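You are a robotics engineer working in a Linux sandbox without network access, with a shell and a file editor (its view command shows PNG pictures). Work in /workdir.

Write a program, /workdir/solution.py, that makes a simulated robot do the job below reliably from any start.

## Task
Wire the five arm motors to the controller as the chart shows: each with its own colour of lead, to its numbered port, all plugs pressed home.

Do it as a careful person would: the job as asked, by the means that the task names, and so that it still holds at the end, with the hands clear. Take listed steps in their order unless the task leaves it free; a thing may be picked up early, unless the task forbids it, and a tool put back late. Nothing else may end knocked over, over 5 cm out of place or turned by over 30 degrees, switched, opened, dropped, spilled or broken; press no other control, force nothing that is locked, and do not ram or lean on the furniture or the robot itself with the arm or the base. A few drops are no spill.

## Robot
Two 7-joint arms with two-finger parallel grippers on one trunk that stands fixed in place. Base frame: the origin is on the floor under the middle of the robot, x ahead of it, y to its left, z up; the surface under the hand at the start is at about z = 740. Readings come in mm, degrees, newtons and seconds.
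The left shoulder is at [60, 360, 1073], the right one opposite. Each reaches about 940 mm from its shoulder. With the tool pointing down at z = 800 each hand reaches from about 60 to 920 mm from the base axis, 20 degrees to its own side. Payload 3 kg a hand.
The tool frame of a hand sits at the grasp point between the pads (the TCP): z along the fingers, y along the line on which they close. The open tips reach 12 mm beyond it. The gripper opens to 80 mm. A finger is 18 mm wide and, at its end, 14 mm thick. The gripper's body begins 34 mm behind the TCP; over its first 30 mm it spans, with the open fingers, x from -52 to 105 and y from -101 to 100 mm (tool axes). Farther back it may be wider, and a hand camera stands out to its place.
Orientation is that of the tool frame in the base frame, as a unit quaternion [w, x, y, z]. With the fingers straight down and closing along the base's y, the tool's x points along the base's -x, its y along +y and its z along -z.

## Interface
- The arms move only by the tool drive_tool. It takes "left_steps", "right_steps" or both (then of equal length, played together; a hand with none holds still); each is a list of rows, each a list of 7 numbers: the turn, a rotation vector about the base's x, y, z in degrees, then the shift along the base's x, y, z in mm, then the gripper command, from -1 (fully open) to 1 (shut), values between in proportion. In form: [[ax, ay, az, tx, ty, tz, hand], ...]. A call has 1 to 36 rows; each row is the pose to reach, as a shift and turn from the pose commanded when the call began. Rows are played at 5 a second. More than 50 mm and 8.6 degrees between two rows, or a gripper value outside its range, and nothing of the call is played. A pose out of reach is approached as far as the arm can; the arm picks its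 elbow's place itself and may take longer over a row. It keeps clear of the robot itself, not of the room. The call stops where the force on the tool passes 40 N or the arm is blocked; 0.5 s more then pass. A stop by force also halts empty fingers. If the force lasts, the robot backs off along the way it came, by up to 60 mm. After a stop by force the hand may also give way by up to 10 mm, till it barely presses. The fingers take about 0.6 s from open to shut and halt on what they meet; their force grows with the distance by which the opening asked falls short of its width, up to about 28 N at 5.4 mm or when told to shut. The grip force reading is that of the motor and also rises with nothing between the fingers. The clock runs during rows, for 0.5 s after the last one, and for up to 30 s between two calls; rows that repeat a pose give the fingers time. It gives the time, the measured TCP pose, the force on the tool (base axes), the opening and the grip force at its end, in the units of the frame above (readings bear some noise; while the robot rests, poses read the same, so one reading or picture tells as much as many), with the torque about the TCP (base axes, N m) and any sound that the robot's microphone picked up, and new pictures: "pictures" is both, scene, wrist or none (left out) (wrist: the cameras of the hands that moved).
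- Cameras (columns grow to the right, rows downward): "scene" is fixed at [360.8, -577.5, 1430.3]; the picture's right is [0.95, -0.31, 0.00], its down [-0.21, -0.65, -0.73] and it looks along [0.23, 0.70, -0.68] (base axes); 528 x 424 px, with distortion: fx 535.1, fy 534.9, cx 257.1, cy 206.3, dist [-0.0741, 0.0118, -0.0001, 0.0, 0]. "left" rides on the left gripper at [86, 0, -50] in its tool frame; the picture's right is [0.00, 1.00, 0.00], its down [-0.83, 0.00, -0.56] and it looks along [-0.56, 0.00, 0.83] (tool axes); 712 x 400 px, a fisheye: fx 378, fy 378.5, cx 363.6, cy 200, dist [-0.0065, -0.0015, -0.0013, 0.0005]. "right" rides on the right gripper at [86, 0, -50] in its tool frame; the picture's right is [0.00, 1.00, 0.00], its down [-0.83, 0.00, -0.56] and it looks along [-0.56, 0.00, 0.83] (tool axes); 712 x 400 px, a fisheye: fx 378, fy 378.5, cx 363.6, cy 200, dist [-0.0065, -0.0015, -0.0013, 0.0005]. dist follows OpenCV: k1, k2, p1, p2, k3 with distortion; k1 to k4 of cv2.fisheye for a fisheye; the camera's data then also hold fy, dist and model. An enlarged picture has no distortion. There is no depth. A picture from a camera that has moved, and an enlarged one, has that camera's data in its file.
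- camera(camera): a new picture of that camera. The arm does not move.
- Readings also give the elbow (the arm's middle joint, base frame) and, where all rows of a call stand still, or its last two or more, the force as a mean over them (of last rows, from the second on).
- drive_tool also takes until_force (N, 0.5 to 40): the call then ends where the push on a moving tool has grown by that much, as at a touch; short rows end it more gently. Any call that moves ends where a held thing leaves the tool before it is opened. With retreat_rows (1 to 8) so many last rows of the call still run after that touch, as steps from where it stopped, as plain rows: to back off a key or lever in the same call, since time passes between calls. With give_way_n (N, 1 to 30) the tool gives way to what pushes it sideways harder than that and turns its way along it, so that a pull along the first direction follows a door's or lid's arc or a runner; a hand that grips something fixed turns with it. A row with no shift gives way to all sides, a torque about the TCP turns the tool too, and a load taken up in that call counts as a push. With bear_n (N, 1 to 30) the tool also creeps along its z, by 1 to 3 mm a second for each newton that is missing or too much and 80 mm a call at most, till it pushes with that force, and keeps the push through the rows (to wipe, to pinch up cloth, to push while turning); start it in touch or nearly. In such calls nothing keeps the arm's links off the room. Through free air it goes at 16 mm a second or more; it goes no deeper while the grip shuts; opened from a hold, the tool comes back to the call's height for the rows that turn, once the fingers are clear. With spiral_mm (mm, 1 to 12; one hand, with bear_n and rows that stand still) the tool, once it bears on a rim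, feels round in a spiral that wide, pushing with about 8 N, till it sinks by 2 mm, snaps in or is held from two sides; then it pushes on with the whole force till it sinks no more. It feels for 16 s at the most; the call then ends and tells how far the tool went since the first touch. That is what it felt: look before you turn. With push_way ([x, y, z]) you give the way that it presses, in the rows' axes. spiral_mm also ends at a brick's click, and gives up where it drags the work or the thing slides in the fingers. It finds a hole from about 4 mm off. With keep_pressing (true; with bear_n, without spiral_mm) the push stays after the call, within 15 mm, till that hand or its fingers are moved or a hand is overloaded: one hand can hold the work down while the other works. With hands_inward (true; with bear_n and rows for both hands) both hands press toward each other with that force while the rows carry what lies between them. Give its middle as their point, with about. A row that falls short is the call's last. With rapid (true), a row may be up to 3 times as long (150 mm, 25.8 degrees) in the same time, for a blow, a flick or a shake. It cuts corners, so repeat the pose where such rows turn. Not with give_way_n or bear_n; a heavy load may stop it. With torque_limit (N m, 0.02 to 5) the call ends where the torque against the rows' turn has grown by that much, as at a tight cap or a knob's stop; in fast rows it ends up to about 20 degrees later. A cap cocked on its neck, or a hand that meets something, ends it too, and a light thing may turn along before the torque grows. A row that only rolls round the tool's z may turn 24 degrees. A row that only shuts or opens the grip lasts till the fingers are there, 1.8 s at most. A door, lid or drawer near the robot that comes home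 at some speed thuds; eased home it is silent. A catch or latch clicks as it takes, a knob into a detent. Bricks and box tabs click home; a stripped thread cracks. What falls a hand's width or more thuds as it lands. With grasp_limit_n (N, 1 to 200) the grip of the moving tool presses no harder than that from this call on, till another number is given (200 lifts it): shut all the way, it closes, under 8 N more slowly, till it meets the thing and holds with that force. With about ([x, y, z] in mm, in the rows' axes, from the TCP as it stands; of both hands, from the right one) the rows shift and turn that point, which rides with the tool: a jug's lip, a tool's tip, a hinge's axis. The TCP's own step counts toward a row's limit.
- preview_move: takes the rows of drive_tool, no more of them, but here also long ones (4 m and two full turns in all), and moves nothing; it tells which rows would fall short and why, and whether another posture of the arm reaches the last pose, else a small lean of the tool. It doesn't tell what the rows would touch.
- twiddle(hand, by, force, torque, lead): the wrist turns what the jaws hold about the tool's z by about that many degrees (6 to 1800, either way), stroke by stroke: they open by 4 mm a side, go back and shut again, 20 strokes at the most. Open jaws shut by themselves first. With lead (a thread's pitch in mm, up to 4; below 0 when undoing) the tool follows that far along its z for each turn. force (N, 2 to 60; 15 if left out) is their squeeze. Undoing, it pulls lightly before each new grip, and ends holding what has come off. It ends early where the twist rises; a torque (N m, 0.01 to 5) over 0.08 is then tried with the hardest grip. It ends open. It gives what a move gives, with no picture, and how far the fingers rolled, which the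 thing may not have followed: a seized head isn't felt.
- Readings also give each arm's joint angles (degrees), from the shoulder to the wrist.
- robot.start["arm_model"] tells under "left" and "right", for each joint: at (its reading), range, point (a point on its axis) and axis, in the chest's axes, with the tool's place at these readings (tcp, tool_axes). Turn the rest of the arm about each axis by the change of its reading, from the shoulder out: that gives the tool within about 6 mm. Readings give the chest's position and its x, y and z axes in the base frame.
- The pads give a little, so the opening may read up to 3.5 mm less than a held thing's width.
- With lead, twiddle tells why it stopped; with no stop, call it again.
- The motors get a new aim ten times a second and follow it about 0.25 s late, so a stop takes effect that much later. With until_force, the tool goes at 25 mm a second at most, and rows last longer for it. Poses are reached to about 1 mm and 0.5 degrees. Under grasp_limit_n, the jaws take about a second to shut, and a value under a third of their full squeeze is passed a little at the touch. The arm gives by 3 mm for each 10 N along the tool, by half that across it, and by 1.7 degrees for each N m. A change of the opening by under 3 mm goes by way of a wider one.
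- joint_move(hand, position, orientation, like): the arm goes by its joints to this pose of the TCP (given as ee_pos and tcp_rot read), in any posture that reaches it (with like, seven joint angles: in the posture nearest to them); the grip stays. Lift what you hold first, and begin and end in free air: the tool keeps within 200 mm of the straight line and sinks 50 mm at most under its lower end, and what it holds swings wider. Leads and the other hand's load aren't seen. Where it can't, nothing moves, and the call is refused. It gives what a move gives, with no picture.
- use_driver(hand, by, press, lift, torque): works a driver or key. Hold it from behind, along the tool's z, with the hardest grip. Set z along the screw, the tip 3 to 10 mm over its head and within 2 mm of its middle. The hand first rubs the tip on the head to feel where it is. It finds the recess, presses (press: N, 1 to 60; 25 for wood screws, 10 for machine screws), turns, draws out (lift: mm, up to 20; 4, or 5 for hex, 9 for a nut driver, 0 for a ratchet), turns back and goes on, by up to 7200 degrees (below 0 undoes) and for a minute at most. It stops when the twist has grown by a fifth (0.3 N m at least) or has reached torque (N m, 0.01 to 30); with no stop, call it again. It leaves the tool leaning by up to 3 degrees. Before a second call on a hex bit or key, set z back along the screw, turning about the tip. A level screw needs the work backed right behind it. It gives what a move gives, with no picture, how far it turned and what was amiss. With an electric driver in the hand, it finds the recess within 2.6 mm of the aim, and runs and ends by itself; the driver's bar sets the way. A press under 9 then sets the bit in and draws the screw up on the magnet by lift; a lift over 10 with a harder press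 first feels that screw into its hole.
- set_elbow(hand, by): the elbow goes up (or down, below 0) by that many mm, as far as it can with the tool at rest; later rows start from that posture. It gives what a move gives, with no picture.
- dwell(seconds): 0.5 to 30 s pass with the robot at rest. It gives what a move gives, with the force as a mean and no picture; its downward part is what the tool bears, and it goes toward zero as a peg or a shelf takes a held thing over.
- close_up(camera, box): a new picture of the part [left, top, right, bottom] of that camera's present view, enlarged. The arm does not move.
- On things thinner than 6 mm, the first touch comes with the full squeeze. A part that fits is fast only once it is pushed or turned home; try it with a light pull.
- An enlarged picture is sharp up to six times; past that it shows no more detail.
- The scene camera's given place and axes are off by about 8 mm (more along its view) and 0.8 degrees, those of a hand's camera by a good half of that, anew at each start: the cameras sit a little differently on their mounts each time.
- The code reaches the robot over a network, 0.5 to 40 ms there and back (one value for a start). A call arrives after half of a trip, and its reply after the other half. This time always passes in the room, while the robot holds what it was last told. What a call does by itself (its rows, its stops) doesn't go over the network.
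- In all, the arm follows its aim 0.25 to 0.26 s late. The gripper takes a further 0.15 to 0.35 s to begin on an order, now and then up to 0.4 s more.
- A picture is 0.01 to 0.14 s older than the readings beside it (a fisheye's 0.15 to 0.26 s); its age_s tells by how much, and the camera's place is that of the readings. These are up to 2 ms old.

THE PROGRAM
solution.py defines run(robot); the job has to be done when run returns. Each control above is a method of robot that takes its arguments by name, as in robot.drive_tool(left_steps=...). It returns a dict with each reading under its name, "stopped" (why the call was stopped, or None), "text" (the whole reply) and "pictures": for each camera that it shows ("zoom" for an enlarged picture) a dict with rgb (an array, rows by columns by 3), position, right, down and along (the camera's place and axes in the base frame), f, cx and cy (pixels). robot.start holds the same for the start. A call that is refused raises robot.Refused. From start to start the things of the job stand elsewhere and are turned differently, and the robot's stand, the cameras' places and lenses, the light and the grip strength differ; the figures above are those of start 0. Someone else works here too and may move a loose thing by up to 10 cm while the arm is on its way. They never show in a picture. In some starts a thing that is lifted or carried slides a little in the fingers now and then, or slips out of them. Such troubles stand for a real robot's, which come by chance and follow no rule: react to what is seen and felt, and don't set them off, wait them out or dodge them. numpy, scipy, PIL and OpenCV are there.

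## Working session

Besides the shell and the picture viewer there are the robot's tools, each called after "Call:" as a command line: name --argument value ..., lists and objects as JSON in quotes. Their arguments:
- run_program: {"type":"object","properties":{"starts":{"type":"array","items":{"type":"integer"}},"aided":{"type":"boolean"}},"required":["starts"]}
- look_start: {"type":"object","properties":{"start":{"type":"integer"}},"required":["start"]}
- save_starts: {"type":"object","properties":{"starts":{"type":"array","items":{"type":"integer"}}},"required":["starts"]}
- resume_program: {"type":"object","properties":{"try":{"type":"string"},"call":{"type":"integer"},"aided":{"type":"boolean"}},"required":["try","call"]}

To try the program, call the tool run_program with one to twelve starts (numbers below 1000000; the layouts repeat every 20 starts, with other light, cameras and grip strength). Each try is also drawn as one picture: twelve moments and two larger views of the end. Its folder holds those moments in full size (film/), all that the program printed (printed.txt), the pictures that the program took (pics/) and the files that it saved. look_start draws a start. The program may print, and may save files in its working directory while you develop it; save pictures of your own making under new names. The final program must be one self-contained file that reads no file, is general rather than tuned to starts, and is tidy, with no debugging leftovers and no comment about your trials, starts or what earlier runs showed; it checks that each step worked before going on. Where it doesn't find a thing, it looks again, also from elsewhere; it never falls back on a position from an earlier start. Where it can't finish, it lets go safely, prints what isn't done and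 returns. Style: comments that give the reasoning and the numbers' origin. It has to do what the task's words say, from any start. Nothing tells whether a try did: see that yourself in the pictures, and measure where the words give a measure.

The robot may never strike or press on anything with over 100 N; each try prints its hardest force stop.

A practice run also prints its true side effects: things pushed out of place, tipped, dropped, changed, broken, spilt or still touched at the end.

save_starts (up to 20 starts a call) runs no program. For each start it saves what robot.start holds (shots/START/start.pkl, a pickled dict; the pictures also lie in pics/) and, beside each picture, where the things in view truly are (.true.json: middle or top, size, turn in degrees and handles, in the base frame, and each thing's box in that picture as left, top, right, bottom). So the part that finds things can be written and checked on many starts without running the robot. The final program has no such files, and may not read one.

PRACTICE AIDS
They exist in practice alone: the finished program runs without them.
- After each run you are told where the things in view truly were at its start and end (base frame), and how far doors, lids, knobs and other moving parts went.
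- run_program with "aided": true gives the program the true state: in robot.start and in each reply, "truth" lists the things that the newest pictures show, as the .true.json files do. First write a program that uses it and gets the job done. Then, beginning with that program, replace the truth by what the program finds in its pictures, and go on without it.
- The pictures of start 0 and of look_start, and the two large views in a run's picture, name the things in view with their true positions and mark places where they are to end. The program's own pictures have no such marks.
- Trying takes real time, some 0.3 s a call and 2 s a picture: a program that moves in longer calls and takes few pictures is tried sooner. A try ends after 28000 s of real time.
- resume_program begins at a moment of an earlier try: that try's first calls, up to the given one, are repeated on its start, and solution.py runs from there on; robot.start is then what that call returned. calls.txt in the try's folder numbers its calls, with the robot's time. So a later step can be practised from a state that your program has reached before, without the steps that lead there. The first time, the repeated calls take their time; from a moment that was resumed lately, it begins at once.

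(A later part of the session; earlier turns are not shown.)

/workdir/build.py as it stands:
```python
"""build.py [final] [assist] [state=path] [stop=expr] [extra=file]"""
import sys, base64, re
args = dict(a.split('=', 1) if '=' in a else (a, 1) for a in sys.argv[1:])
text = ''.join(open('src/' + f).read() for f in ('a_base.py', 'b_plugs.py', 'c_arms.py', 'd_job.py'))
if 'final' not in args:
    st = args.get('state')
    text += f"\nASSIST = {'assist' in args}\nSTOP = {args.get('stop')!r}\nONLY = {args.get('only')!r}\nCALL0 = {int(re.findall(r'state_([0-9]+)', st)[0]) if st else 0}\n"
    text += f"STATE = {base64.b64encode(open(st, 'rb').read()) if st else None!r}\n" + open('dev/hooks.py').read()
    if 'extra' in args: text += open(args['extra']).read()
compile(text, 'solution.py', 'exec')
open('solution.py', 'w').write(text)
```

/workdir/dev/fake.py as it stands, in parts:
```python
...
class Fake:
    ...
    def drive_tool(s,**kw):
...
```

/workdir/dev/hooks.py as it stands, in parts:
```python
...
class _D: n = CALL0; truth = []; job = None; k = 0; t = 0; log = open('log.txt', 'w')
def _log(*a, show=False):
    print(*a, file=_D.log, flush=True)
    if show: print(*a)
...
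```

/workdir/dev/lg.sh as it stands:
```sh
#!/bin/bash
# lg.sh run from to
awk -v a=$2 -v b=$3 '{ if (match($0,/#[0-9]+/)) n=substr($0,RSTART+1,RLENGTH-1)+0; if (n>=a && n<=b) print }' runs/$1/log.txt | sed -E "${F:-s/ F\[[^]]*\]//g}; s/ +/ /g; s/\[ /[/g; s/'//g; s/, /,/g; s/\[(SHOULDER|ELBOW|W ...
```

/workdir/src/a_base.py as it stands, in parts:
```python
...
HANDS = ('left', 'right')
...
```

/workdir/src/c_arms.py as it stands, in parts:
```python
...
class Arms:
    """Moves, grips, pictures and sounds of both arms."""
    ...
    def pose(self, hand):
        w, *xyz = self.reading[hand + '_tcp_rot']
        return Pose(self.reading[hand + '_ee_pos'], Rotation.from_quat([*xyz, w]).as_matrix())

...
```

```bash
cd /workdir && for r in 027_start40 027_start31; do echo == $r; F='s/ q\[[^]]*\]//g' W=210 dev/lg.sh $r 15 150 | grep -A7 -E "^ lying.*\(" | grep -v "^--" | cut -c1-190 | grep -vE "lying.*\[\] " | awk '/lying/{n++} {print}' | grep -E "lying|until|NOTE|w1[5-9]|w2[0-3]" | head -60; done
```

```text
== 027_start40
 lying #16 1.0s [(1.22,510,279,-68),(1.07,551,294,-70)] | true [(510.0,277.0,746.0,21.0),(552.0,293.0,746.0,20.0)]
 lying #19 0.6s [(1.36,552,293,-69),(1.32,510,278,-70)] | true [(510.0,277.0,746.0,21.0),(552.0,293.0,746.0,20.0)]
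 #21 t33.4 n9 {until_force: 7} l [549.2,297.8,755.8] F[-0.3,0.4,-1.1] w32.0 e355
 #22 t34.5 n1 l [549.6,298.0,756.8] F[0.4,0.5,0.5] w16.1 e353
 #23 t36.2 n6 l [537.1,293.2,758.8] F[0.0,-0.3,0.0] w16.1 e357
 lying #36 0.6s [(1.24,504,276,-70)] | true [(505.0,275.0,746.0,19.0),(527.0,283.0,746.0,10.0)]
 lying #39 0.7s [(1.36,505,276,-70),(1.33,527,283,-80)] | true [(505.0,275.0,746.0,19.0),(527.0,283.0,746.0,10.0)]
 lying #41 0.5s [(1.33,505,276,-70),(1.23,527,283,-80)] | true [(505.0,275.0,746.0,19.0),(527.0,283.0,746.0,10.0)]
 #43 t72.2 n9 {until_force: 7} l [516.4,246.4,755.4] F[-0.4,0.3,0.6] w31.5 e322
 #44 t74.9 n11 {until_force: 7} l [504.6,279.7,754.9] F[0.0,-0.1,0.0] w31.5 e344
 #45 t76.2 n1 l [504.0,279.7,754.8] F[0.9,0.3,0.8] w16.0 e344
 #46 t83.0 n31 l [450.3,-61.7,1255.9] F[-0.1,0.5,-0.2] w16.0 e315 r [450.8,-131.3,1047.6] F[-0.6,0.3,0.4] w53.9 e-374
 lying #63 0.6s [(1.15,640,289,-104),(1.21,683,278,-104)] | true [(641.0,287.0,746.0,-14.0),(684.0,276.0,746.0,-15.0)]
 lying #66 0.5s [(1.27,641,288,-104),(1.25,684,277,-102)] | true [(641.0,287.0,746.0,-14.0),(684.0,276.0,746.0,-15.0)]
 #68 t131.4 n10 {until_force: 7} l [642.8,293.5,756.4] F[0.6,-0.1,0.4] w32.1 e355
 #69 t132.5 n1 l [642.8,293.4,756.4] F[-0.8,0.5,-0.2] w16.3 e355
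 #70 t134.2 n6 l [656.0,290.1,758.2] F[-0.2,0.0,-0.5] w16.1 e349
 lying #77 0.4s [(1.02,672,281,-62)] | true [(668.0,281.0,746.0,-3.0),(689.0,275.0,746.0,-14.0)]
 lying #80 0.4s [(1.26,668,281,-92),(0.9,675,282,-2)] | true [(668.0,281.0,746.0,-3.0),(689.0,275.0,746.0,-14.0)]
 #82 t156.4 n10 {until_force: 7} l [670.3,288.1,765.3] F[-0.5,0.2,0.6] w31.9 e358
 NOTE #82 ["stopped in row 9 (left hand): the force on the tool changed by as much as was asked; the commanded pose now lies on the rows line,as far along as the tool got"]
 lying #88 0.6s [(1.22,668,281,-91),(1.19,690,275,-102)] | true [(668.0,281.0,746.0,-3.0),(690.0,274.0,746.0,-14.0)]
 lying #91 0.4s [(1.35,668,281,-93),(1.34,691,275,-103)] | true [(668.0,281.0,746.0,-3.0),(690.0,274.0,746.0,-14.0)]
 #93 t175.1 n9 {until_force: 7} l [683.4,244.6,756.2] F[1.1,-0.6,0.3] w32.5 e352
 #94 t177.8 n11 {until_force: 7} l [691.9,278.9,755.6] F[0.3,-0.1,-0.2] w32.5 e365
 #95 t178.9 n1 l [691.9,278.9,755.7] F[-0.2,0.1,-0.2] w16.2 e365
 #96 t186.0 n33 l [478.2,-56.2,1249.2] F[-0.2,-0.6,-0.3] w16.2 e307 r [450.8,-131.6,1048.8] F[-0.1,-0.8,0.8] w54.5 e-378
 lying #112 0.7s [(1.27,465,-105,125),(1.21,502,-80,125)] | true [(465.0,-104.0,746.0,35.0),(501.0,-79.0,746.0,35.0)]
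 lying #114 0.4s [(1.3,465,-104,124),(1.21,501,-78,125)] | true [(465.0,-104.0,746.0,35.0),(501.0,-79.0,746.0,35.0)]
 #116 t232.8 n10 {until_force: 7} r [459.9,-94.9,778.8] F[0.3,0.7,2.6] w32.2 e-262
 NOTE #116 ["stopped in row 5 (right hand): the force on the tool changed by as much as was asked; the commanded pose now lies on the rows line,as far along as the tool got"]
 lying #123 0.6s [(1.29,465,-105,124),(1.19,502,-81,124)] | true [(465.0,-104.0,746.0,35.0),(501.0,-79.0,746.0,35.0)]
 lying #125 0.4s [(1.25,501,-78,125),(1.25,465,-103,124)] | true [(465.0,-104.0,746.0,35.0),(501.0,-79.0,746.0,35.0)]
 #127 t253.9 n10 {until_force: 7} r [500.8,-79.1,757.7] F[0.1,0.1,-0.6] w32.3 e-254
 #128 t255.1 n1 r [500.8,-79.1,757.7] F[-0.6,0.2,-0.3] w16.3 e-254
 #129 t256.8 n6 r [489.9,-86.4,759.7] F[0.5,0.6,-0.9] w16.3 e-256
 #130 t258.1 n1 r [489.8,-86.2,759.6] F[0.7,0.8,0.5] w23.9 e-260
 #131 t260.3 n8 r [478.9,-76.9,785.8] F[-0.7,0.8,-0.1] w23.9 e-263
 lying #137 0.6s [(1.27,460,-112,130),(1.25,490,-90,137)] | true [(459.0,-111.0,746.0,40.0),(489.0,-89.0,746.0,49.0)]
 lying #139 0.4s [(1.23,488,-89,139),(1.14,459,-110,129)] | true [(459.0,-111.0,746.0,40.0),(489.0,-89.0,746.0,49.0)]
 #141 t282.9 n10 {until_force: 7} r [490.4,-92.3,755.7] F[0.1,0.8,-0.7] w31.8 e-270
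== 027_start31
 lying #15 3.3s [(0.88,522,206,-103),(0.92,565,197,-101)] | true [(523.0,205.0,746.0,-12.0),(566.0,196.0,746.0,-12.0)]
 lying #18 2.1s [(1.04,522,205,-102),(0.95,565,196,-104),(0.93,565,196,-101)] | true [(523.0,205.0,746.0,-12.0),(566.0,196.0,746.0,-12.0)]
 lying #19 1.1s [(0.96,524,204,-98),(0.9,567,197,-109)] | true [(523.0,205.0,746.0,-12.0),(566.0,196.0,746.0,-12.0)]
 lying #21 0.5s [(1.32,566,196,-101),(1.13,522,205,-102)] | true [(523.0,205.0,746.0,-12.0),(566.0,196.0,746.0,-12.0)]
 #23 t42.8 n10 {until_force: 7} l [566.9,200.0,755.4] F[0.7,-0.5,-1.1] w32.1 e319
 #24 t43.9 n1 l [566.9,200.0,755.4] F[-0.7,0.3,0.3] w15.9 e319
 #25 t45.7 n6 l [554.4,203.3,757.8] F[0.3,1.0,0.0] w15.9 e321
 lying #32 4.0s [(0.9,513,209,-105),(1.02,541,202,-113)] | true [(512.0,208.0,746.0,-15.0),(542.0,201.0,746.0,-22.0)]
 lying #35 0.4s [(1.19,512,208,-105),(1.08,541,201,-112)] | true [(512.0,208.0,746.0,-15.0),(542.0,201.0,746.0,-22.0)]
 #37 t74.2 n10 {until_force: 7} l [503.4,177.1,754.4] F[-1.0,1.0,-0.4] w32.2 e289
 #38 t76.9 n11 {until_force: 7} l [512.3,211.3,754.4] F[0.6,-0.6,0.7] w32.2 e308
 #39 t78.1 n1 l [513.3,211.3,754.6] F[0.5,-0.2,-0.1] w16.3 e308
 #40 t84.7 n30 l [479.4,-61.6,1255.3] F[0.8,-0.3,-0.9] w16.2 e311 r [479.9,-132.2,1048.7] F[0.3,-0.4,-0.2] w54.1 e-358
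 lying #56 0.6s [(1.11,685,224,-93),(1.09,729,223,-92)] | true [(686.0,224.0,746.0,-2.0),(730.0,223.0,746.0,-2.0)]
 lying #59 0.4s [(1.24,685,224,-91),(1.16,729,222,-89)] | true [(686.0,224.0,746.0,-2.0),(730.0,223.0,746.0,-2.0)]
 #61 t134.9 n10 {until_force: 7} l [686.1,229.1,756.0] F[0.5,-0.8,0.0] w32.0 e326
 #62 t136.1 n1 l [686.0,229.1,756.0] F[-0.1,0.2,-0.6] w16.2 e326
 #63 t137.8 n6 l [699.0,228.7,758.2] F[0.4,-0.3,0.4] w16.2 e328
 #64 t139.0 n1 l [699.0,228.7,758.2] F[0.2,-0.1,0.3] w23.9 e327
 #65 t141.1 n8 l [698.9,233.5,787.7] F[1.0,0.0,0.1] w23.9 e326
 lying #70 0.7s [(1.1,711,223,-81),(1.13,737,222,-88)] | true [(712.0,222.0,746.0,9.0),(738.0,222.0,746.0,1.0)]
 lying #73 0.4s [(1.27,711,222,-81),(1.28,737,222,-89)] | true [(712.0,222.0,746.0,9.0),(738.0,222.0,746.0,1.0)]
 #75 t161.2 n10 {until_force: 7} l [715.8,191.6,756.3] F[-0.2,-0.5,-0.2] w31.8 e309
 #76 t164.0 n11 {until_force: 7} l [711.3,226.7,755.6] F[-0.1,-0.7,0.5] w31.8 e328
 #77 t165.3 n1 l [710.4,226.6,755.9] F[-0.6,0.2,-0.3] w16.2 e325
 #78 t172.3 n32 l [480.8,-61.7,1249.6] F[0.4,-0.2,-0.6] w16.2 e312 r [480.0,-132.1,1048.2] F[1.1,-0.4,0.0] w54.4 e-358
 lying #98 0.6s [(1.3,609,-239,103),(1.36,652,-228,105)] | true [(608.0,-239.0,746.0,14.0),(651.0,-227.0,746.0,17.0)]
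 lying #100 0.4s [(1.4,651,-228,106),(1.34,608,-239,104)] | true [(608.0,-239.0,746.0,14.0),(651.0,-227.0,746.0,17.0)]
 #102 t229.3 n9 {until_force: 7} r [652.8,-232.1,755.7] F[-0.6,-0.4,-0.3] w32.3 e-357
 #103 t230.5 n1 r [652.7,-232.1,755.7] F[0.7,0.8,-0.5] w16.1 e-357
 #104 t232.2 n6 r [639.7,-235.9,758.5] F[-0.3,0.2,-0.7] w16.1 e-360
 lying #112 0.6s [(1.31,600,-243,108),(1.36,636,-232,110)] | true [(600.0,-241.0,746.0,19.0),(635.0,-231.0,746.0,21.0)]
 lying #114 0.4s [(1.36,599,-242,109),(1.38,634,-232,110)] | true [(600.0,-241.0,746.0,19.0),(635.0,-231.0,746.0,21.0)]
 #116 t256.7 n9 {until_force: 7} r [589.1,-213.5,757.8] F[0.1,-0.3,0.1] w31.6 e-363
 #117 t259.2 n11 {until_force: 7} r [598.7,-239.4,758.2] F[0.2,-1.0,-0.4] w31.6 e-373
 NOTE #117 ["stopped in row 10 (right hand): the force on the tool changed by as much as was asked; the commanded pose now lies on the rows line,as far along as the tool got"]
 lying #124 0.6s [(1.34,601,-243,108),(1.35,645,-240,110)] | true [(600.0,-243.0,746.0,19.0),(645.0,-239.0,746.0,20.0)]
 lying #126 0.4s [(1.36,645,-240,110),(1.21,600,-243,109)] | true [(600.0,-243.0,746.0,19.0),(645.0,-239.0,746.0,20.0)]
 #128 t279.5 n10 {until_force: 7} r [646.2,-244.1,755.7] F[-0.4,0.3,0.4] w32.6 e-369
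 #129 t280.6 n1 r [646.2,-244.1,755.7] F[0.3,-0.3,-0.5] w16.1 e-369
 #130 t287.6 n32 l [480.4,131.1,1047.7] F[0.9,0.4,0.1] w54.0 e354 r [454.4,56.0,1249.5] F[0.3,-0.1,0.9] w16.1 e-307
```

```bash
cd /workdir && cat > dev/slip.py <<'E'

# drops a plug unknown to the program: PLANS[parity] = [(colour, phase, nth drive in it, kind of grip, share of rows)]
_D.phase, _D.count, _D.done = None, 0, set()
def _phase(name):
    f = getattr(Job, name)
    def g(self, hand, *a):
        _D.phase, _D.count = name + ''.join(a), 0
        try: return f(self, hand, *a)
        finally: _D.phase = None
    setattr(Job, name, g)
for _n in ('take', 'hand_over', 'set_port', 'set_motor'): _phase(_n)
_drive = Arms.drive
def drive(self, rows, **options):
    job = _D.job; _D.count += 1
    for plan in PLANS[int(job.board is not None and CHOOSE(job))]:
        colour, phase, nth, kind, share = plan
        if (colour, phase, nth) == (job.colour, _D.phase, _D.count) and plan not in _D.done:
            _D.done.add(plan); hand = [h for h in HANDS if job.kind[h] == kind][0]
            _drive(self, {h: r[:max(1, int(len(r) * share))] for h, r in rows.items()}, **options)
            _log('SLIP', plan, hand, self.pose(hand).p, show=True)
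            self.robot.drive_tool(**{hand + '_steps': [[0] * 6 + [0.1]] * 3})
            self.robot.drive_tool(**{hand + '_steps': [[0] * 6 + [1]] * 1})
            _drive(self, {hand: np.zeros((1, 6))})
            return 'the held thing left the tool'
    return _drive(self, rows, **options)
Arms.drive = drive
E
cat > /tmp/plan.py <<'E'

CHOOSE = lambda job: job.board.p[1] > 20
PLANS = [[('yellow', 'takeside', 1, 'any', .6), ('green', 'set_port', 1, 'slant', .7), ('red', 'set_motor', 1, 'slant', .5), ('blue', 'takeslant', 1, 'rear', .7)],
         [('yellow', 'set_port', 1, 'rear', .7), ('green', 'set_motor', 1, 'slant', .8), ('red', 'hand_over', 3, 'side', .3), ('blue', 'hand_over', 1, 'side', .6)]]
E
cat /tmp/plan.py dev/slip.py > /tmp/x.py; python3 build.py extra=/tmp/x.py
```

```text
(no output)
```

Call:
run_program --starts '[41,42]' --aided true

```text
start 41: the program ran to its end; ended at 677 s after 380 calls; force stops 0; side effects: yellow motor lead a on the floor; yellow motor lead b on the floor; picture: runs/028_start41/film.png
truly, at the start (base frame, mm): red motor lead middle [627.0, 295.0, 743.0]; red plug middle [640.0, 212.0, 746.0], turned 24.0 degrees; red plug middle [680.0, 229.0, 746.0], turned 24.0 degrees; yellow motor lead middle [640.0, -285.0, 743.0]; yellow plug middle [658.0, -202.0, 746.0], turned -28.0 degrees; yellow plug middle [697.0, -222.0, 746.0], turned -28.0 degrees; green motor lead middle [545.0, 248.0, 743.0]; green plug middle [483.0, 190.0, 746.0], turned -31.0 degrees; green plug middle [521.0, 167.0, 746.0], turned -31.0 degrees; blue motor lead middle [525.0, -267.0, 743.0]; blue plug middle [478.0, -196.0, 746.0], turned 19.0 degrees; blue plug middle [519.0, -182.0, 746.0], turned 19.0 degrees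; white motor lead middle [763.0, 297.0, 743.0]; white plug middle [729.0, 219.0, 746.0], turned -9.0 degrees; white plug middle [772.0, 213.0, 746.0], turned -9.0 degrees; wiring chart middle [860.0, -144.0, 873.0], turned -96.0 degrees
truly, at the end (base frame, mm): red motor lead middle [607.0, 19.0, 818.0]; red plug middle [689.0, 52.0, 799.0], turned -90.0 degrees; red plug middle [534.0, -48.0, 754.0], turned 72.0 degrees; green motor lead middle [644.0, 43.0, 848.0]; green plug middle [581.0, -10.0, 798.0], turned -89.0 degrees; green plug middle [690.0, 114.0, 798.0], turned -90.0 degrees; blue motor lead middle [525.0, -267.0, 743.0]; blue plug middle [478.0, -196.0, 746.0], turned 19.0 degrees; blue plug middle [519.0, -182.0, 746.0], turned 19.0 degrees; white motor lead middle [648.0, -82.0, 825.0]; white plug middle [690.0, -10.0, 798.0], turned -89.0 degrees; white plug middle [582.0, -134.0, 798.0], turned 89.0 degrees
[]
yellow lead: no plug of it is in sight and in reach
REGROUP #157 t239.0 yellow setbacks 9 afresh True {'left': None, 'right': None} []
SLIP ('green', 'set_port', 1, 'slant', 0.7) right [517.5  52.4 923.6]
green lead: a plug slipped from the fingers
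REGROUP #201 t333.2 green setbacks 1 afresh False {'left': 'rear', 'right': 'slant'} []
SLIP ('red', 'set_motor', 1, 'slant', 0.5) right [530.8   9.6 879.3]
red lead: a plug slipped from the fingers
REGROUP #351 t645.6 red setbacks 1 afresh False {'left': None, 'right': 'slant'} ['2', 'ELBOW', '1', 'GRIPPER', '3']
   NOTE #353 ['heard: thud']
red lead: an arm fell short
REGROUP #353 t648.4 red setbacks 2 afresh False {'left': None, 'right': None} ['2', 'ELBOW', '1', 'GRIPPER', '3']
red lead: an arm fell short
REGROUP #355 t651.8 red setbacks 3 afresh True {'left': None, 'right': None} ['2', 'ELBOW', '1', 'GRIPPER', '3']
red lead: an arm fell short
REGROUP #357 t655.2 red setbacks 4 afresh False {'left': None, 'right': None} ['2', 'ELBOW', '1', 'GRIPPER', '3']
red lead: an arm fell short
REGROUP #359 t657.1 red setbacks 5 afresh False {'left': None, 'right': None} ['2', 'ELBOW', '1', 'GRIPPER', '3']
red lead: an arm fell short
REGROUP #361 t659.0 red setbacks 6 afresh True {'left': None, 'right': None} ['2', 'ELBOW', '1', 'GRIPPER', '3']
red lead: an arm fell short
REGROUP #363 t660.8 red setbacks 7 afresh False {'left': None, 'right': None} ['2', 'ELBOW', '1', 'GRIPPER', '3']
red lead: an arm fell short
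REGROUP #365 t662.7 red setbacks 8 afresh False {'left': None, 'right': None} ['2', 'ELBOW', '1', 'GRIPPER', '3']
red lead: an arm fell short
REGROUP #367 t664.5 red setbacks 9 afresh True {'left': None, 'right': None} ['2', 'ELBOW', '1', 'GRIPPER', '3']
red lead: an arm fell short
REGROUP #370 t666.9 red setbacks 10 afresh True {'left': None, 'right': None} ['2', 'ELBOW', '1', 'GRIPPER', '3']
red lead: an arm fell short
REGROUP #373 t669.5 red setbacks 11 afresh True {'left': None, 'right': None} ['2', 'ELBOW', '1', 'GRIPPER', '3']
red lead: an arm fell short
REGROUP #376 t672.3 red setbacks 12 afresh True {'left': None, 'right': None} ['2', 'ELBOW', '1', 'GRIPPER', '3']
red lead: an arm fell short
Giving up: an arm fell short
Not done: SHOULDER by the yellow lead to port 4
Done: ELBOW by the green lead to port 1
Done: GRIPPER by the white lead to port 3
Not done: WAIST by the red lead to port 2
Not done: WRIST by the blue lead to port 5
END #380 t676.9 real 1255s cpu 179s ['1', '2', '3', 'ELBOW', 'GRIPPER']

start 42: the program ran to its end; ended at 1365 s after 539 calls; force stops 0; side effects: none; picture: runs/028_start42/film.png
truly, at the start (base frame, mm): red motor lead middle [682.0, 320.0, 743.0]; red plug middle [632.0, 251.0, 746.0], turned -21.0 degrees; red plug middle [673.0, 235.0, 746.0], turned -21.0 degrees; yellow motor lead middle [659.0, -289.0, 743.0]; yellow plug middle [651.0, -205.0, 746.0], turned -10.0 degrees; yellow plug middle [695.0, -212.0, 746.0], turned -10.0 degrees; green motor lead middle [503.0, 325.0, 743.0]; green plug middle [488.0, 242.0, 746.0], turned 5.0 degrees; green plug middle [532.0, 246.0, 746.0], turned 5.0 degrees; blue motor lead middle [497.0, -192.0, 743.0]; blue plug middle [433.0, -136.0, 746.0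], turned 34.0 degrees; blue plug middle [470.0, -111.0, 746.0], turned 34.0 degrees; white motor lead middle [807.0, 272.0, 743.0]; white plug middle [819.0, 188.0, 746.0], turned 24.0 degrees; white plug middle [860.0, 206.0, 746.0], turned 24.0 degrees; rumpled club t-shirt middle [610.0, -471.0, 777.0]
truly, at the end (base frame, mm): red motor lead middle [622.0, 119.0, 821.0]; red plug middle [690.0, 102.0, 798.0], turned -90.0 degrees; red plug middle [582.0, 164.0, 798.0], turned -90.0 degrees; yellow motor lead middle [633.0, 37.0, 837.0]; yellow plug middle [582.0, 102.0, 798.0], turned 89.0 degrees; yellow plug middle [690.0, -22.0, 798.0], turned -91.0 degrees; green motor lead middle [633.0, 100.0, 819.0]; green plug middle [690.0, 164.0, 798.0], turned -90.0 degrees; green plug middle [582.0, 40.0, 798.0], turned -89.0 degrees; blue motor lead middle [640.0, -48.0, 870.0]; blue plug middle [582.0, -22.0, 799.0], turned 90.0 degrees; blue plug middle [690.0, -84.0, 798.0], turned 90.0 degrees; white motor lead middle [631.0, -24.0, 821.0]; white plug middle [690.0, 40.0, 798.0], turned -90.0 degrees; white plug middle [580.0, -84.0, 798.0], turned -89.0 degrees; rumpled club t-shirt middle [610.0, -471.0, 777.0]
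 a plug slipped from the fingers
REGROUP #311 t772.0 red setbacks 1 afresh False {'left': None, 'right': 'side'} ['GRIPPER', '1', 'ELBOW', '3']
SLIP ('blue', 'hand_over', 1, 'side', 0.6) left [ 451.8    1.3 1026.1]
blue lead: a plug slipped from the fingers
REGROUP #384 t932.9 blue setbacks 1 afresh False {'left': 'side', 'right': 'any'} ['1', '2', '3', 'WAIST', 'ELBOW', 'GRIPPER']
   NOTE #432 ['the left tool went since the first touch: [1.8, -0.3, -6.2]', 'heard: snap', 'stopped in row 2 (left hand): it sank and bears again, or is held from two sides; the commanded pose is now the measured one']
  home #443 blue [580.5 -22.1 789.9] False
  home #444 blue [580.5 -22.1 789.9] False
yellow lead: no plug is seen hanging
REGROUP #458 t1096.0 yellow setbacks 1 afresh False {'left': 'any', 'right': None} ['1', '2', 'WRIST', '3', '5', 'WAIST', 'ELBOW', 'GRIPPER']
yellow lead: no plug is seen hanging
REGROUP #462 t1118.8 yellow setbacks 2 afresh False {'left': 'any', 'right': None} ['1', '2', 'WRIST', '3', '5', 'WAIST', 'ELBOW', 'GRIPPER']
yellow lead: no plug is seen hanging
REGROUP #466 t1142.8 yellow setbacks 3 afresh True {'left': 'any', 'right': None} ['1', '2', 'WRIST', '3', '5', 'WAIST', 'ELBOW', 'GRIPPER']
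   NOTE #497 ['the left forearm leant on something, up to 28 N', 'stopped in row 6 (left hand): the arm was blocked (forearm on something outside); the commanded pose is now the measured one']
   NOTE #498 ['the left forearm leant on something, up to 35 N', 'stopped in row 3 (left hand): the arm was blocked (forearm on something outside); the commanded pose is now the measured one']
yellow lead: stopped in row 6 (left hand): the arm was blocked (forearm on something outside); the commanded pose is now the measured one
REGROUP #498 t1251.9 yellow setbacks 4 afresh False {'left': 'rear', 'right': None} ['1', '2', 'WRIST', '3', '5', 'WAIST', 'ELBOW', 'GRIPPER']
   NOTE #499 ['the left forearm leant on something, up to 25 N']
yellow lead: no plug is seen hanging
REGROUP #503 t1264.5 yellow setbacks 5 afresh False {'left': 'rear', 'right': None} ['1', '2', 'WRIST', '3', '5', 'WAIST', 'ELBOW', 'GRIPPER']
  home #529 yellow [580.5 101.9 789.9] False
Done: SHOULDER by the yellow lead to port 4
Done: ELBOW by the green lead to port 1
Done: GRIPPER by the white lead to port 3
Done: WAIST by the red lead to port 2
Done: WRIST by the blue lead to port 5
END #539 t1363.3 real 2673s cpu 408s ['1', '2', '3', '4', '5', 'ELBOW', 'GRIPPER', 'SHOULDER', 'WAIST', 'WRIST']
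```

```bash
cd /workdir; grep -E "SLIP|REGROUP|NOTE|STEP" runs/028_start41/log.txt | grep -v "as much as" | cut -c1-150 | head -60; W=220 dev/lg.sh 028_start41 20 34;  W=220 dev/lg.sh 028_start41 344 358
```

```text
STEP #13 t10.3 yellow {'left': None, 'right': None} [] 00:39:00
STEP #23 t30.2 yellow {'left': None, 'right': 'any'} [] 00:39:24
SLIP ('yellow', 'takeside', 1, 'any', 0.6) right [ 462.8  -63.5 1195.6]
   NOTE #25 ['heard: thud, thud']
   NOTE #26 ['heard: thud']
REGROUP #27 t37.9 yellow setbacks 1 afresh False {'left': None, 'right': 'any'} []
STEP #31 t46.6 yellow {'left': None, 'right': None} [] 00:39:47
REGROUP #44 t63.2 yellow setbacks 2 afresh False {'left': None, 'right': None} []
STEP #48 t72.8 yellow {'left': None, 'right': None} [] 00:40:29
REGROUP #60 t87.6 yellow setbacks 3 afresh True {'left': None, 'right': None} []
STEP #64 t97.1 yellow {'left': None, 'right': None} [] 00:41:09
REGROUP #76 t113.2 yellow setbacks 4 afresh False {'left': None, 'right': None} []
STEP #80 t122.6 yellow {'left': None, 'right': None} [] 00:41:50
REGROUP #92 t137.9 yellow setbacks 5 afresh False {'left': None, 'right': None} []
STEP #96 t147.2 yellow {'left': None, 'right': None} [] 00:42:31
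REGROUP #108 t162.7 yellow setbacks 6 afresh True {'left': None, 'right': None} []
STEP #112 t172.2 yellow {'left': None, 'right': None} [] 00:43:12
REGROUP #125 t189.2 yellow setbacks 7 afresh False {'left': None, 'right': None} []
STEP #129 t198.3 yellow {'left': None, 'right': None} [] 00:43:55
REGROUP #141 t213.1 yellow setbacks 8 afresh False {'left': None, 'right': None} []
STEP #145 t222.4 yellow {'left': None, 'right': None} [] 00:44:35
REGROUP #157 t239.0 yellow setbacks 9 afresh True {'left': None, 'right': None} []
STEP #161 t248.2 green {'left': None, 'right': None} [] 00:45:18
STEP #169 t263.0 green {'left': 'any', 'right': None} [] 00:45:43
STEP #179 t293.3 green {'left': 'any', 'right': 'side'} [] 00:46:58
STEP #187 t305.6 green {'left': 'rear', 'right': None} [] 00:47:30
STEP #195 t325.4 green {'left': 'rear', 'right': 'slant'} [] 00:48:15
SLIP ('green', 'set_port', 1, 'slant', 0.7) right [517.5  52.4 923.6]
REGROUP #201 t333.2 green setbacks 1 afresh False {'left': 'rear', 'right': 'slant'} []
STEP #203 t338.6 green {'left': 'rear', 'right': None} [] 00:48:44
STEP #211 t359.5 green {'left': 'rear', 'right': 'slant'} [] 00:49:29
   NOTE #217 ['heard: snap']
STEP #219 t372.4 green {'left': None, 'right': 'slant'} ['1'] 00:50:07
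STEP #229 t390.9 white {'left': None, 'right': None} ['1', 'ELBOW'] 00:50:42
STEP #240 t414.6 white {'left': 'any', 'right': None} ['1', 'ELBOW'] 00:51:11
STEP #251 t442.1 white {'left': 'any', 'right': 'side'} ['1', 'ELBOW'] 00:52:05
STEP #253 t447.2 white {'left': None, 'right': 'any'} ['1', 'ELBOW'] 00:52:15
STEP #265 t473.8 white {'left': 'side', 'right': 'any'} ['1', 'ELBOW'] 00:53:22
STEP #273 t486.1 white {'left': None, 'right': 'rear'} ['1', 'ELBOW'] 00:53:49
STEP #279 t504.1 white {'left': 'slant', 'right': 'rear'} ['1', 'ELBOW'] 00:54:21
   NOTE #290 ['heard: snap']
STEP #292 t523.6 white {'left': 'slant', 'right': None} ['1', '3', 'ELBOW'] 00:55:12
   NOTE #298 ['heard: snap']
STEP #301 t540.5 red {'left': None, 'right': None} ['GRIPPER', '1', '3', 'ELBOW'] 00:55:42
STEP #310 t559.7 red {'left': 'any', 'right': None} ['GRIPPER', '1', '3', 'ELBOW'] 00:56:07
STEP #320 t587.0 red {'left': 'any', 'right': 'side'} ['GRIPPER', '1', '3', 'ELBOW'] 00:56:58
STEP #328 t599.4 red {'left': 'rear', 'right': None} ['GRIPPER', '1', '3', 'ELBOW'] 00:57:23
STEP #337 t621.6 red {'left': 'rear', 'right': 'slant'} ['GRIPPER', '1', '3', 'ELBOW'] 00:57:59
STEP #347 t638.0 red {'left': None, 'right': 'slant'} ['2', 'ELBOW', '1', 'GRIPPER', '3'] 00:58:39
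SLIP ('red', 'set_motor', 1, 'slant', 0.5) right [530.8   9.6 879.3]
REGROUP #351 t645.6 red setbacks 1 afresh False {'left': None, 'right': 'slant'} ['2', 'ELBOW', '1', 'GRIPPER', '3']
   NOTE #353 ['heard: thud']
REGROUP #353 t648.4 red setbacks 2 afresh False {'left': None, 'right': None} ['2', 'ELBOW', '1', 'GRIPPER', '3']
REGROUP #355 t651.8 red setbacks 3 afresh True {'left': None, 'right': None} ['2', 'ELBOW', '1', 'GRIPPER', '3']
REGROUP #357 t655.2 red setbacks 4 afresh False {'left': None, 'right': None} ['2', 'ELBOW', '1', 'GRIPPER', '3']
REGROUP #359 t657.1 red setbacks 5 afresh False {'left': None, 'right': None} ['2', 'ELBOW', '1', 'GRIPPER', '3']
REGROUP #361 t659.0 red setbacks 6 afresh True {'left': None, 'right': None} ['2', 'ELBOW', '1', 'GRIPPER', '3']
REGROUP #363 t660.8 red setbacks 7 afresh False {'left': None, 'right': None} ['2', 'ELBOW', '1', 'GRIPPER', '3']
REGROUP #365 t662.7 red setbacks 8 afresh False {'left': None, 'right': None} ['2', 'ELBOW', '1', 'GRIPPER', '3']
REGROUP #367 t664.5 red setbacks 9 afresh True {'left': None, 'right': None} ['2', 'ELBOW', '1', 'GRIPPER', '3']
 #20 t25.8 n7 r [655.2,-219.2,786.4] w31.9 q[-6 37 18 117 21 22 -90] e-362
 #21 t28.4 n10 {until_force: 7} r [656.0,-208.8,756.2] w31.9 q[-6 42 19 115 22 19 -90] e-360
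 #22 t29.1 n1 r [655.6,-209.7,757.7] w31.9 q[-5 41 18 115 21 19 -89] e-359
 #23 t30.2 n1 r [655.5,-209.7,757.8] w16.0 q[-5 41 18 115 21 19 -89] e-359
STEP #23 t30.2 yellow {left: None,right: any} [] 00:39:24
 #24 t34.5 n19 l [530.4,203.4,1062.8] w54.0 q[17 -10 -9 135 45 57 -108] e363 r [462.8,-63.5,1195.6] w16.0 q[6 -18 23 121 21 69 -63] e-330
SLIP (yellow,takeside,1,any,0.6) right [462.8 -63.5 1195.6]
 #25 t36.1 n3 r [462.8,-63.7,1195.6] w36.1 q[6 -18 23 121 22 69 -63] e-330
 NOTE #25 [heard: thud,thud]
 #26 t37.2 n1 r [462.8,-63.7,1195.6] w0.3 q[6 -18 23 121 22 69 -63] e-330
 NOTE #26 [heard: thud]
 #27 t37.9 n1 r [462.8,-63.7,1195.6] w0.3 q[6 -18 23 121 22 69 -63] e-330
REGROUP #27 t37.9 yellow setbacks 1 afresh False {left: None,right: any} []
 #28 t39.0 n1 l [530.5,203.9,1062.5] w34.0 q[17 -10 -9 135 44 57 -108] e366
 #29 t41.8 n11 l [631.3,289.1,1081.1] w34.0 q[14 5 -8 111 1 65 -83] e346
 #30 t42.9 n1 r [462.8,-63.6,1195.6] w33.9 q[6 -18 23 121 22 69 -63] e-330
 #31 t46.6 n16 r [634.5,-311.7,1080.4] w33.9 q[-5 4 10 112 -1 64 -85] e-357
STEP #31 t46.6 yellow {left: None,right: None} [] 00:39:47
 #32 t48.1 n2 l [630.8,289.4,1080.4] w50.0 q[14 4 -8 112 1 64 -83] e348 r [633.1,-309.7,1081.4] w49.9 q[-5 4 10 112 -1 64 -85] e-354
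 lying #33 0.2s [] | true [(229.0,-45.0,9.0,-102.0),(368.0,-213.0,6.0,-5.0)]
 lying #34 0.2s [] | true [(229.0,-45.0,9.0,-102.0),(368.0,-213.0,6.0,-5.0)]
 #344 t633.0 n1 l [689.5,52.3,825.8] w16.0 q[15 45 13 90 -13 46 33] e269
 #345 t636.1 n14 {until_force: 17} l [688.9,52.4,814.8] w15.5 q[16 46 12 90 -12 45 33] e267
 NOTE #345 [heard: snap,"stopped in row 13 (left hand): the force on the tool changed by as much as was asked; the commanded pose now lies on the rows line,as far along as the tool got"]
 #346 t636.9 n1 l [689.1,52.4,814.8] w15.5 q[16 46 12 90 -12 46 33] e267
 #347 t638.0 n1 l [690.5,52.1,814.0] w30.1 q[16 47 12 89 -12 46 33] e270
STEP #347 t638.0 red {left: None,right: slant}  00:58:39
 #348 t642.2 n14 l [643.3,215.6,1042.7] w30.1 q[-6 11 21 109 -4 60 -45] e344 r [530.8,9.6,879.3] w16.3 q[9 35 40 106 130 -22 -147] e-270
SLIP (red,set_motor,1,slant,0.5) right [530.8 9.6 879.3]
 #349 t643.7 n3 r [530.9,9.5,879.2] w36.4 q[9 35 40 106 130 -22 -147] e-270
 #350 t644.9 n1 r [530.9,9.5,879.2] w1.8 q[9 35 40 106 130 -22 -147] e-270
 #351 t645.6 n1 r [530.9,9.5,879.2] w1.8 q[9 35 40 106 130 -22 -147] e-270
REGROUP #351 t645.6 red setbacks 1 afresh False {left: None,right: slant} 
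 #352 t646.5 n1 r [530.9,9.5,879.2] w34.1 q[9 35 40 106 130 -22 -147] e-270
 #353 t648.4 n19 r [528.2,-49.7,967.7] w34.1 q[-4 27 43 103 164 -33 -190] e-320
 NOTE #353 [heard: thud]
REGROUP #353 t648.4 red setbacks 2 afresh False {left: None,right: None} 
 #354 t649.1 n1 r [528.3,-49.5,967.6] w34.1 q[-4 27 43 103 164 -33 -190] e-320
 #355 t651.8 n20 r [477.2,19.9,927.2] w34.1 q[15 30 32 101 163 -33 -185] e-257
REGROUP #355 t651.8 red setbacks 3 afresh True {left: None,right: None} 
 #356 t652.5 n1 r [477.4,19.7,927.2] w34.1 q[15 30 32 101 163 -33 -185] e-261
 #357 t655.2 n24 r [403.5,129.3,887.2] w34.1 q[42 37 19 92 163 -33 -175] e-172
REGROUP #357 t655.2 red setbacks 4 afresh False {left: None,right: None} 
 #358 t656.0 n1 r [403.4,129.4,887.1] w34.1 q[42 37 19 92 163 -33 -175] e-172
```

View /workdir/runs/028_start41/film.png

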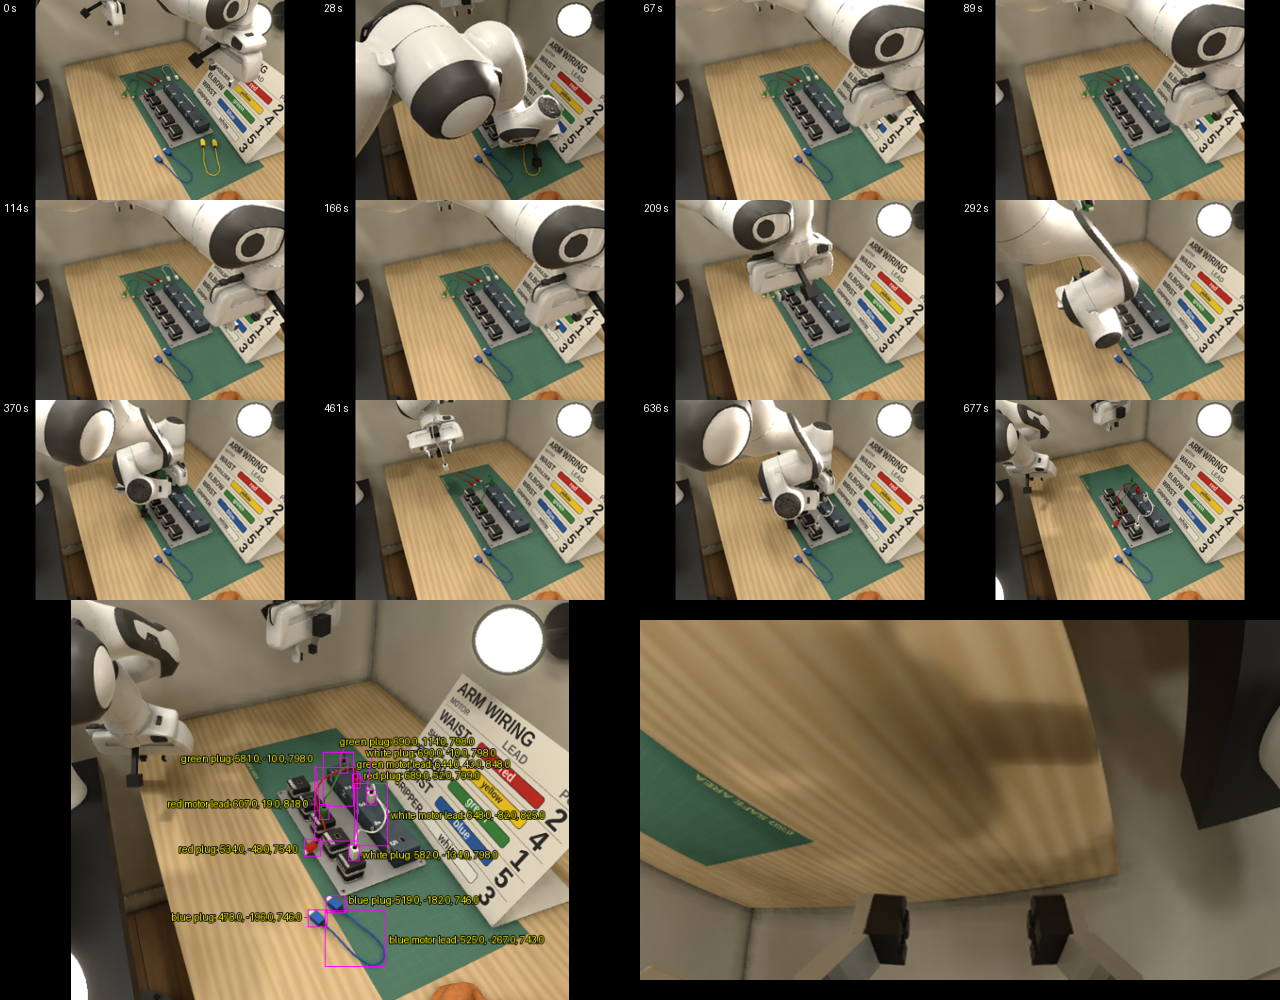

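```bash
cd /workdir && grep -l -E "left the tool|slipped|thud" runs/*/printed.txt runs/*/log.txt; W=220 dev/lg.sh 028_start41 212 232 | grep -v NOTE;  W=220 dev/lg.sh 028_start41 338 343
```

```text
runs/010_start3/printed.txt
runs/016_start20/printed.txt
runs/021_start21/printed.txt
runs/028_start41/printed.txt
runs/028_start42/printed.txt
runs/016_start20/log.txt
runs/021_start21/log.txt
runs/028_start41/log.txt
runs/028_start42/log.txt
 held #212 0.69 moved [0.2 0.1 -1.8] [-0.1 -4.4 0.1] c [448.9 92.8 1200.3] yaw -16 tilt 24 | true [449.0,93.0,1200.0] yaw -15 tilt 21
 held #213 0.56 moved [-0.1 0.2 0.2] [0.2 2.4 0. ] c [458.9 51. 1390.5] yaw 43 tilt 18 | true [459.0,51.0,1390.0] yaw 43 tilt 20
 #214 t365.2 n23 l [690.0,116.4,836.7] w16.0 q[20 39 2 97 -2 44 23] e269 r [535.4,49.9,868.1] w16.4 q[14 29 27 118 132 19 -160] e-273
 held #215 0.73 moved [-1.7 -0.5 1.5] [0.6 2.7 -0.3] c [691.4 116.1 819.7] yaw -89 tilt 3 | true [690.0,117.0,821.0] yaw -90 tilt 1
 #216 t367.0 n5 l [690.3,114.5,824.9] w16.0 q[19 41 2 97 -2 43 22] e268
 #217 t370.3 n14 {until_force: 17} l [690.2,114.1,814.1] w16.0 q[20 42 2 96 -2 42 23] e266
 #218 t371.1 n1 l [690.2,114.1,814.1] w16.0 q[20 42 2 96 -2 42 23] e266
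 #219 t372.4 n1 l [690.1,114.1,814.0] w30.1 q[20 42 2 96 -2 42 23] e266
STEP #219 t372.4 green {left: None,right: slant}  00:50:07
 #220 t379.5 n29 l [631.0,291.0,1078.4] w30.1 q[1 5 6 112 0 64 -83] e348 r [583.6,-9.7,839.0] w16.4 q[86 49 -42 124 44 -10 16] e-86
 held #221 0.65 moved [1.1 -0.1 -0.2] [0. 1.8 0.1] c [580.8 -9.8 827.3] yaw 90 tilt 2 | true [582.0,-10.0,828.0] yaw -89 tilt 3
 #222 t381.3 n5 r [583.3,-10.8,822.0] w16.4 q[84 51 -39 123 44 -14 18] e-82
 #223 t382.0 n1 r [583.1,-10.7,821.8] w16.4 q[84 51 -38 123 44 -14 17] e-81
 #224 t382.8 n1 r [585.0,-10.0,821.9] w16.4 q[84 51 -39 123 44 -14 18] e-84
 #225 t383.5 n1 r [584.0,-9.8,822.0] w16.4 q[84 51 -39 123 44 -13 18] e-84
 #226 t386.7 n14 {until_force: 17} r [582.8,-9.5,809.0] w16.4 q[82 52 -36 122 44 -16 18] e-80
 #227 t387.4 n1 r [582.8,-9.5,809.0] w16.4 q[82 52 -36 122 44 -16 18] e-80
 #228 t388.4 n1 r [582.8,-9.5,809.0] w30.3 q[82 52 -36 122 44 -16 18] e-80
 #229 t390.9 n10 r [539.3,-10.1,982.7] w30.3 q[109 30 -74 124 31 39 17] e-165
STEP #229 t390.9 white {left: None,right: None}  00:50:42
 #230 t395.0 n18 l [631.0,291.1,1079.5] w50.0 q[1 5 6 112 -1 64 -82] e350 r [634.4,-307.9,1079.3] w50.1 q[71 12 -69 111 12 65 -93] e-296
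 #231 t398.0 n0 joint_move r [634.1,-307.9,1079.6] w50.1 q[1 4 4 112 0 64 -85] e-354
 lying #232 1.2s [(0.99,729,221,-97),(1.05,772,214,-98)] | true [(729.0,219.0,746.0,-9.0),(772.0,213.0,746.0,-9.0)]
 held #338 0.68 moved [-0.7 -0.2 0.9] [0.2 -4.9 -0.1] c [440. 91.7 1196. ] yaw -17 tilt 18 | true [440.0,91.0,1196.0] yaw -18 tilt 17
 held #339 0.61 moved [-0.9 -0.2 2.2] [0.1 2.7 -0.3] c [401.3 63.8 1382.7] yaw -82 tilt 17 | true [402.0,64.0,1383.0] yaw -82 tilt 20
 #340 t629.8 n36 l [688.4,50.3,835.2] w16.0 q[16 44 13 90 -12 47 34] e270 r [535.0,-12.3,868.2] w16.4 q[4 25 30 126 127 24 -160] e-302
 #341 t630.5 n1 l [688.4,50.5,835.3] w16.0 q[16 44 13 90 -12 47 34] e270 r [535.0,-12.2,868.0] w16.4 q[4 25 30 126 127 24 -160] e-302
 held #342 0.74 moved [-2.3 -0.4 2.4] [0.2 1.3 -0.1] c [691.2 50.1 817.4] yaw -90 tilt 1 | true [690.0,51.0,818.0] yaw -90 tilt 0
 #343 t632.3 n5 l [690.6,52.7,825.9] w16.0 q[15 45 13 89 -12 47 33] e268
```

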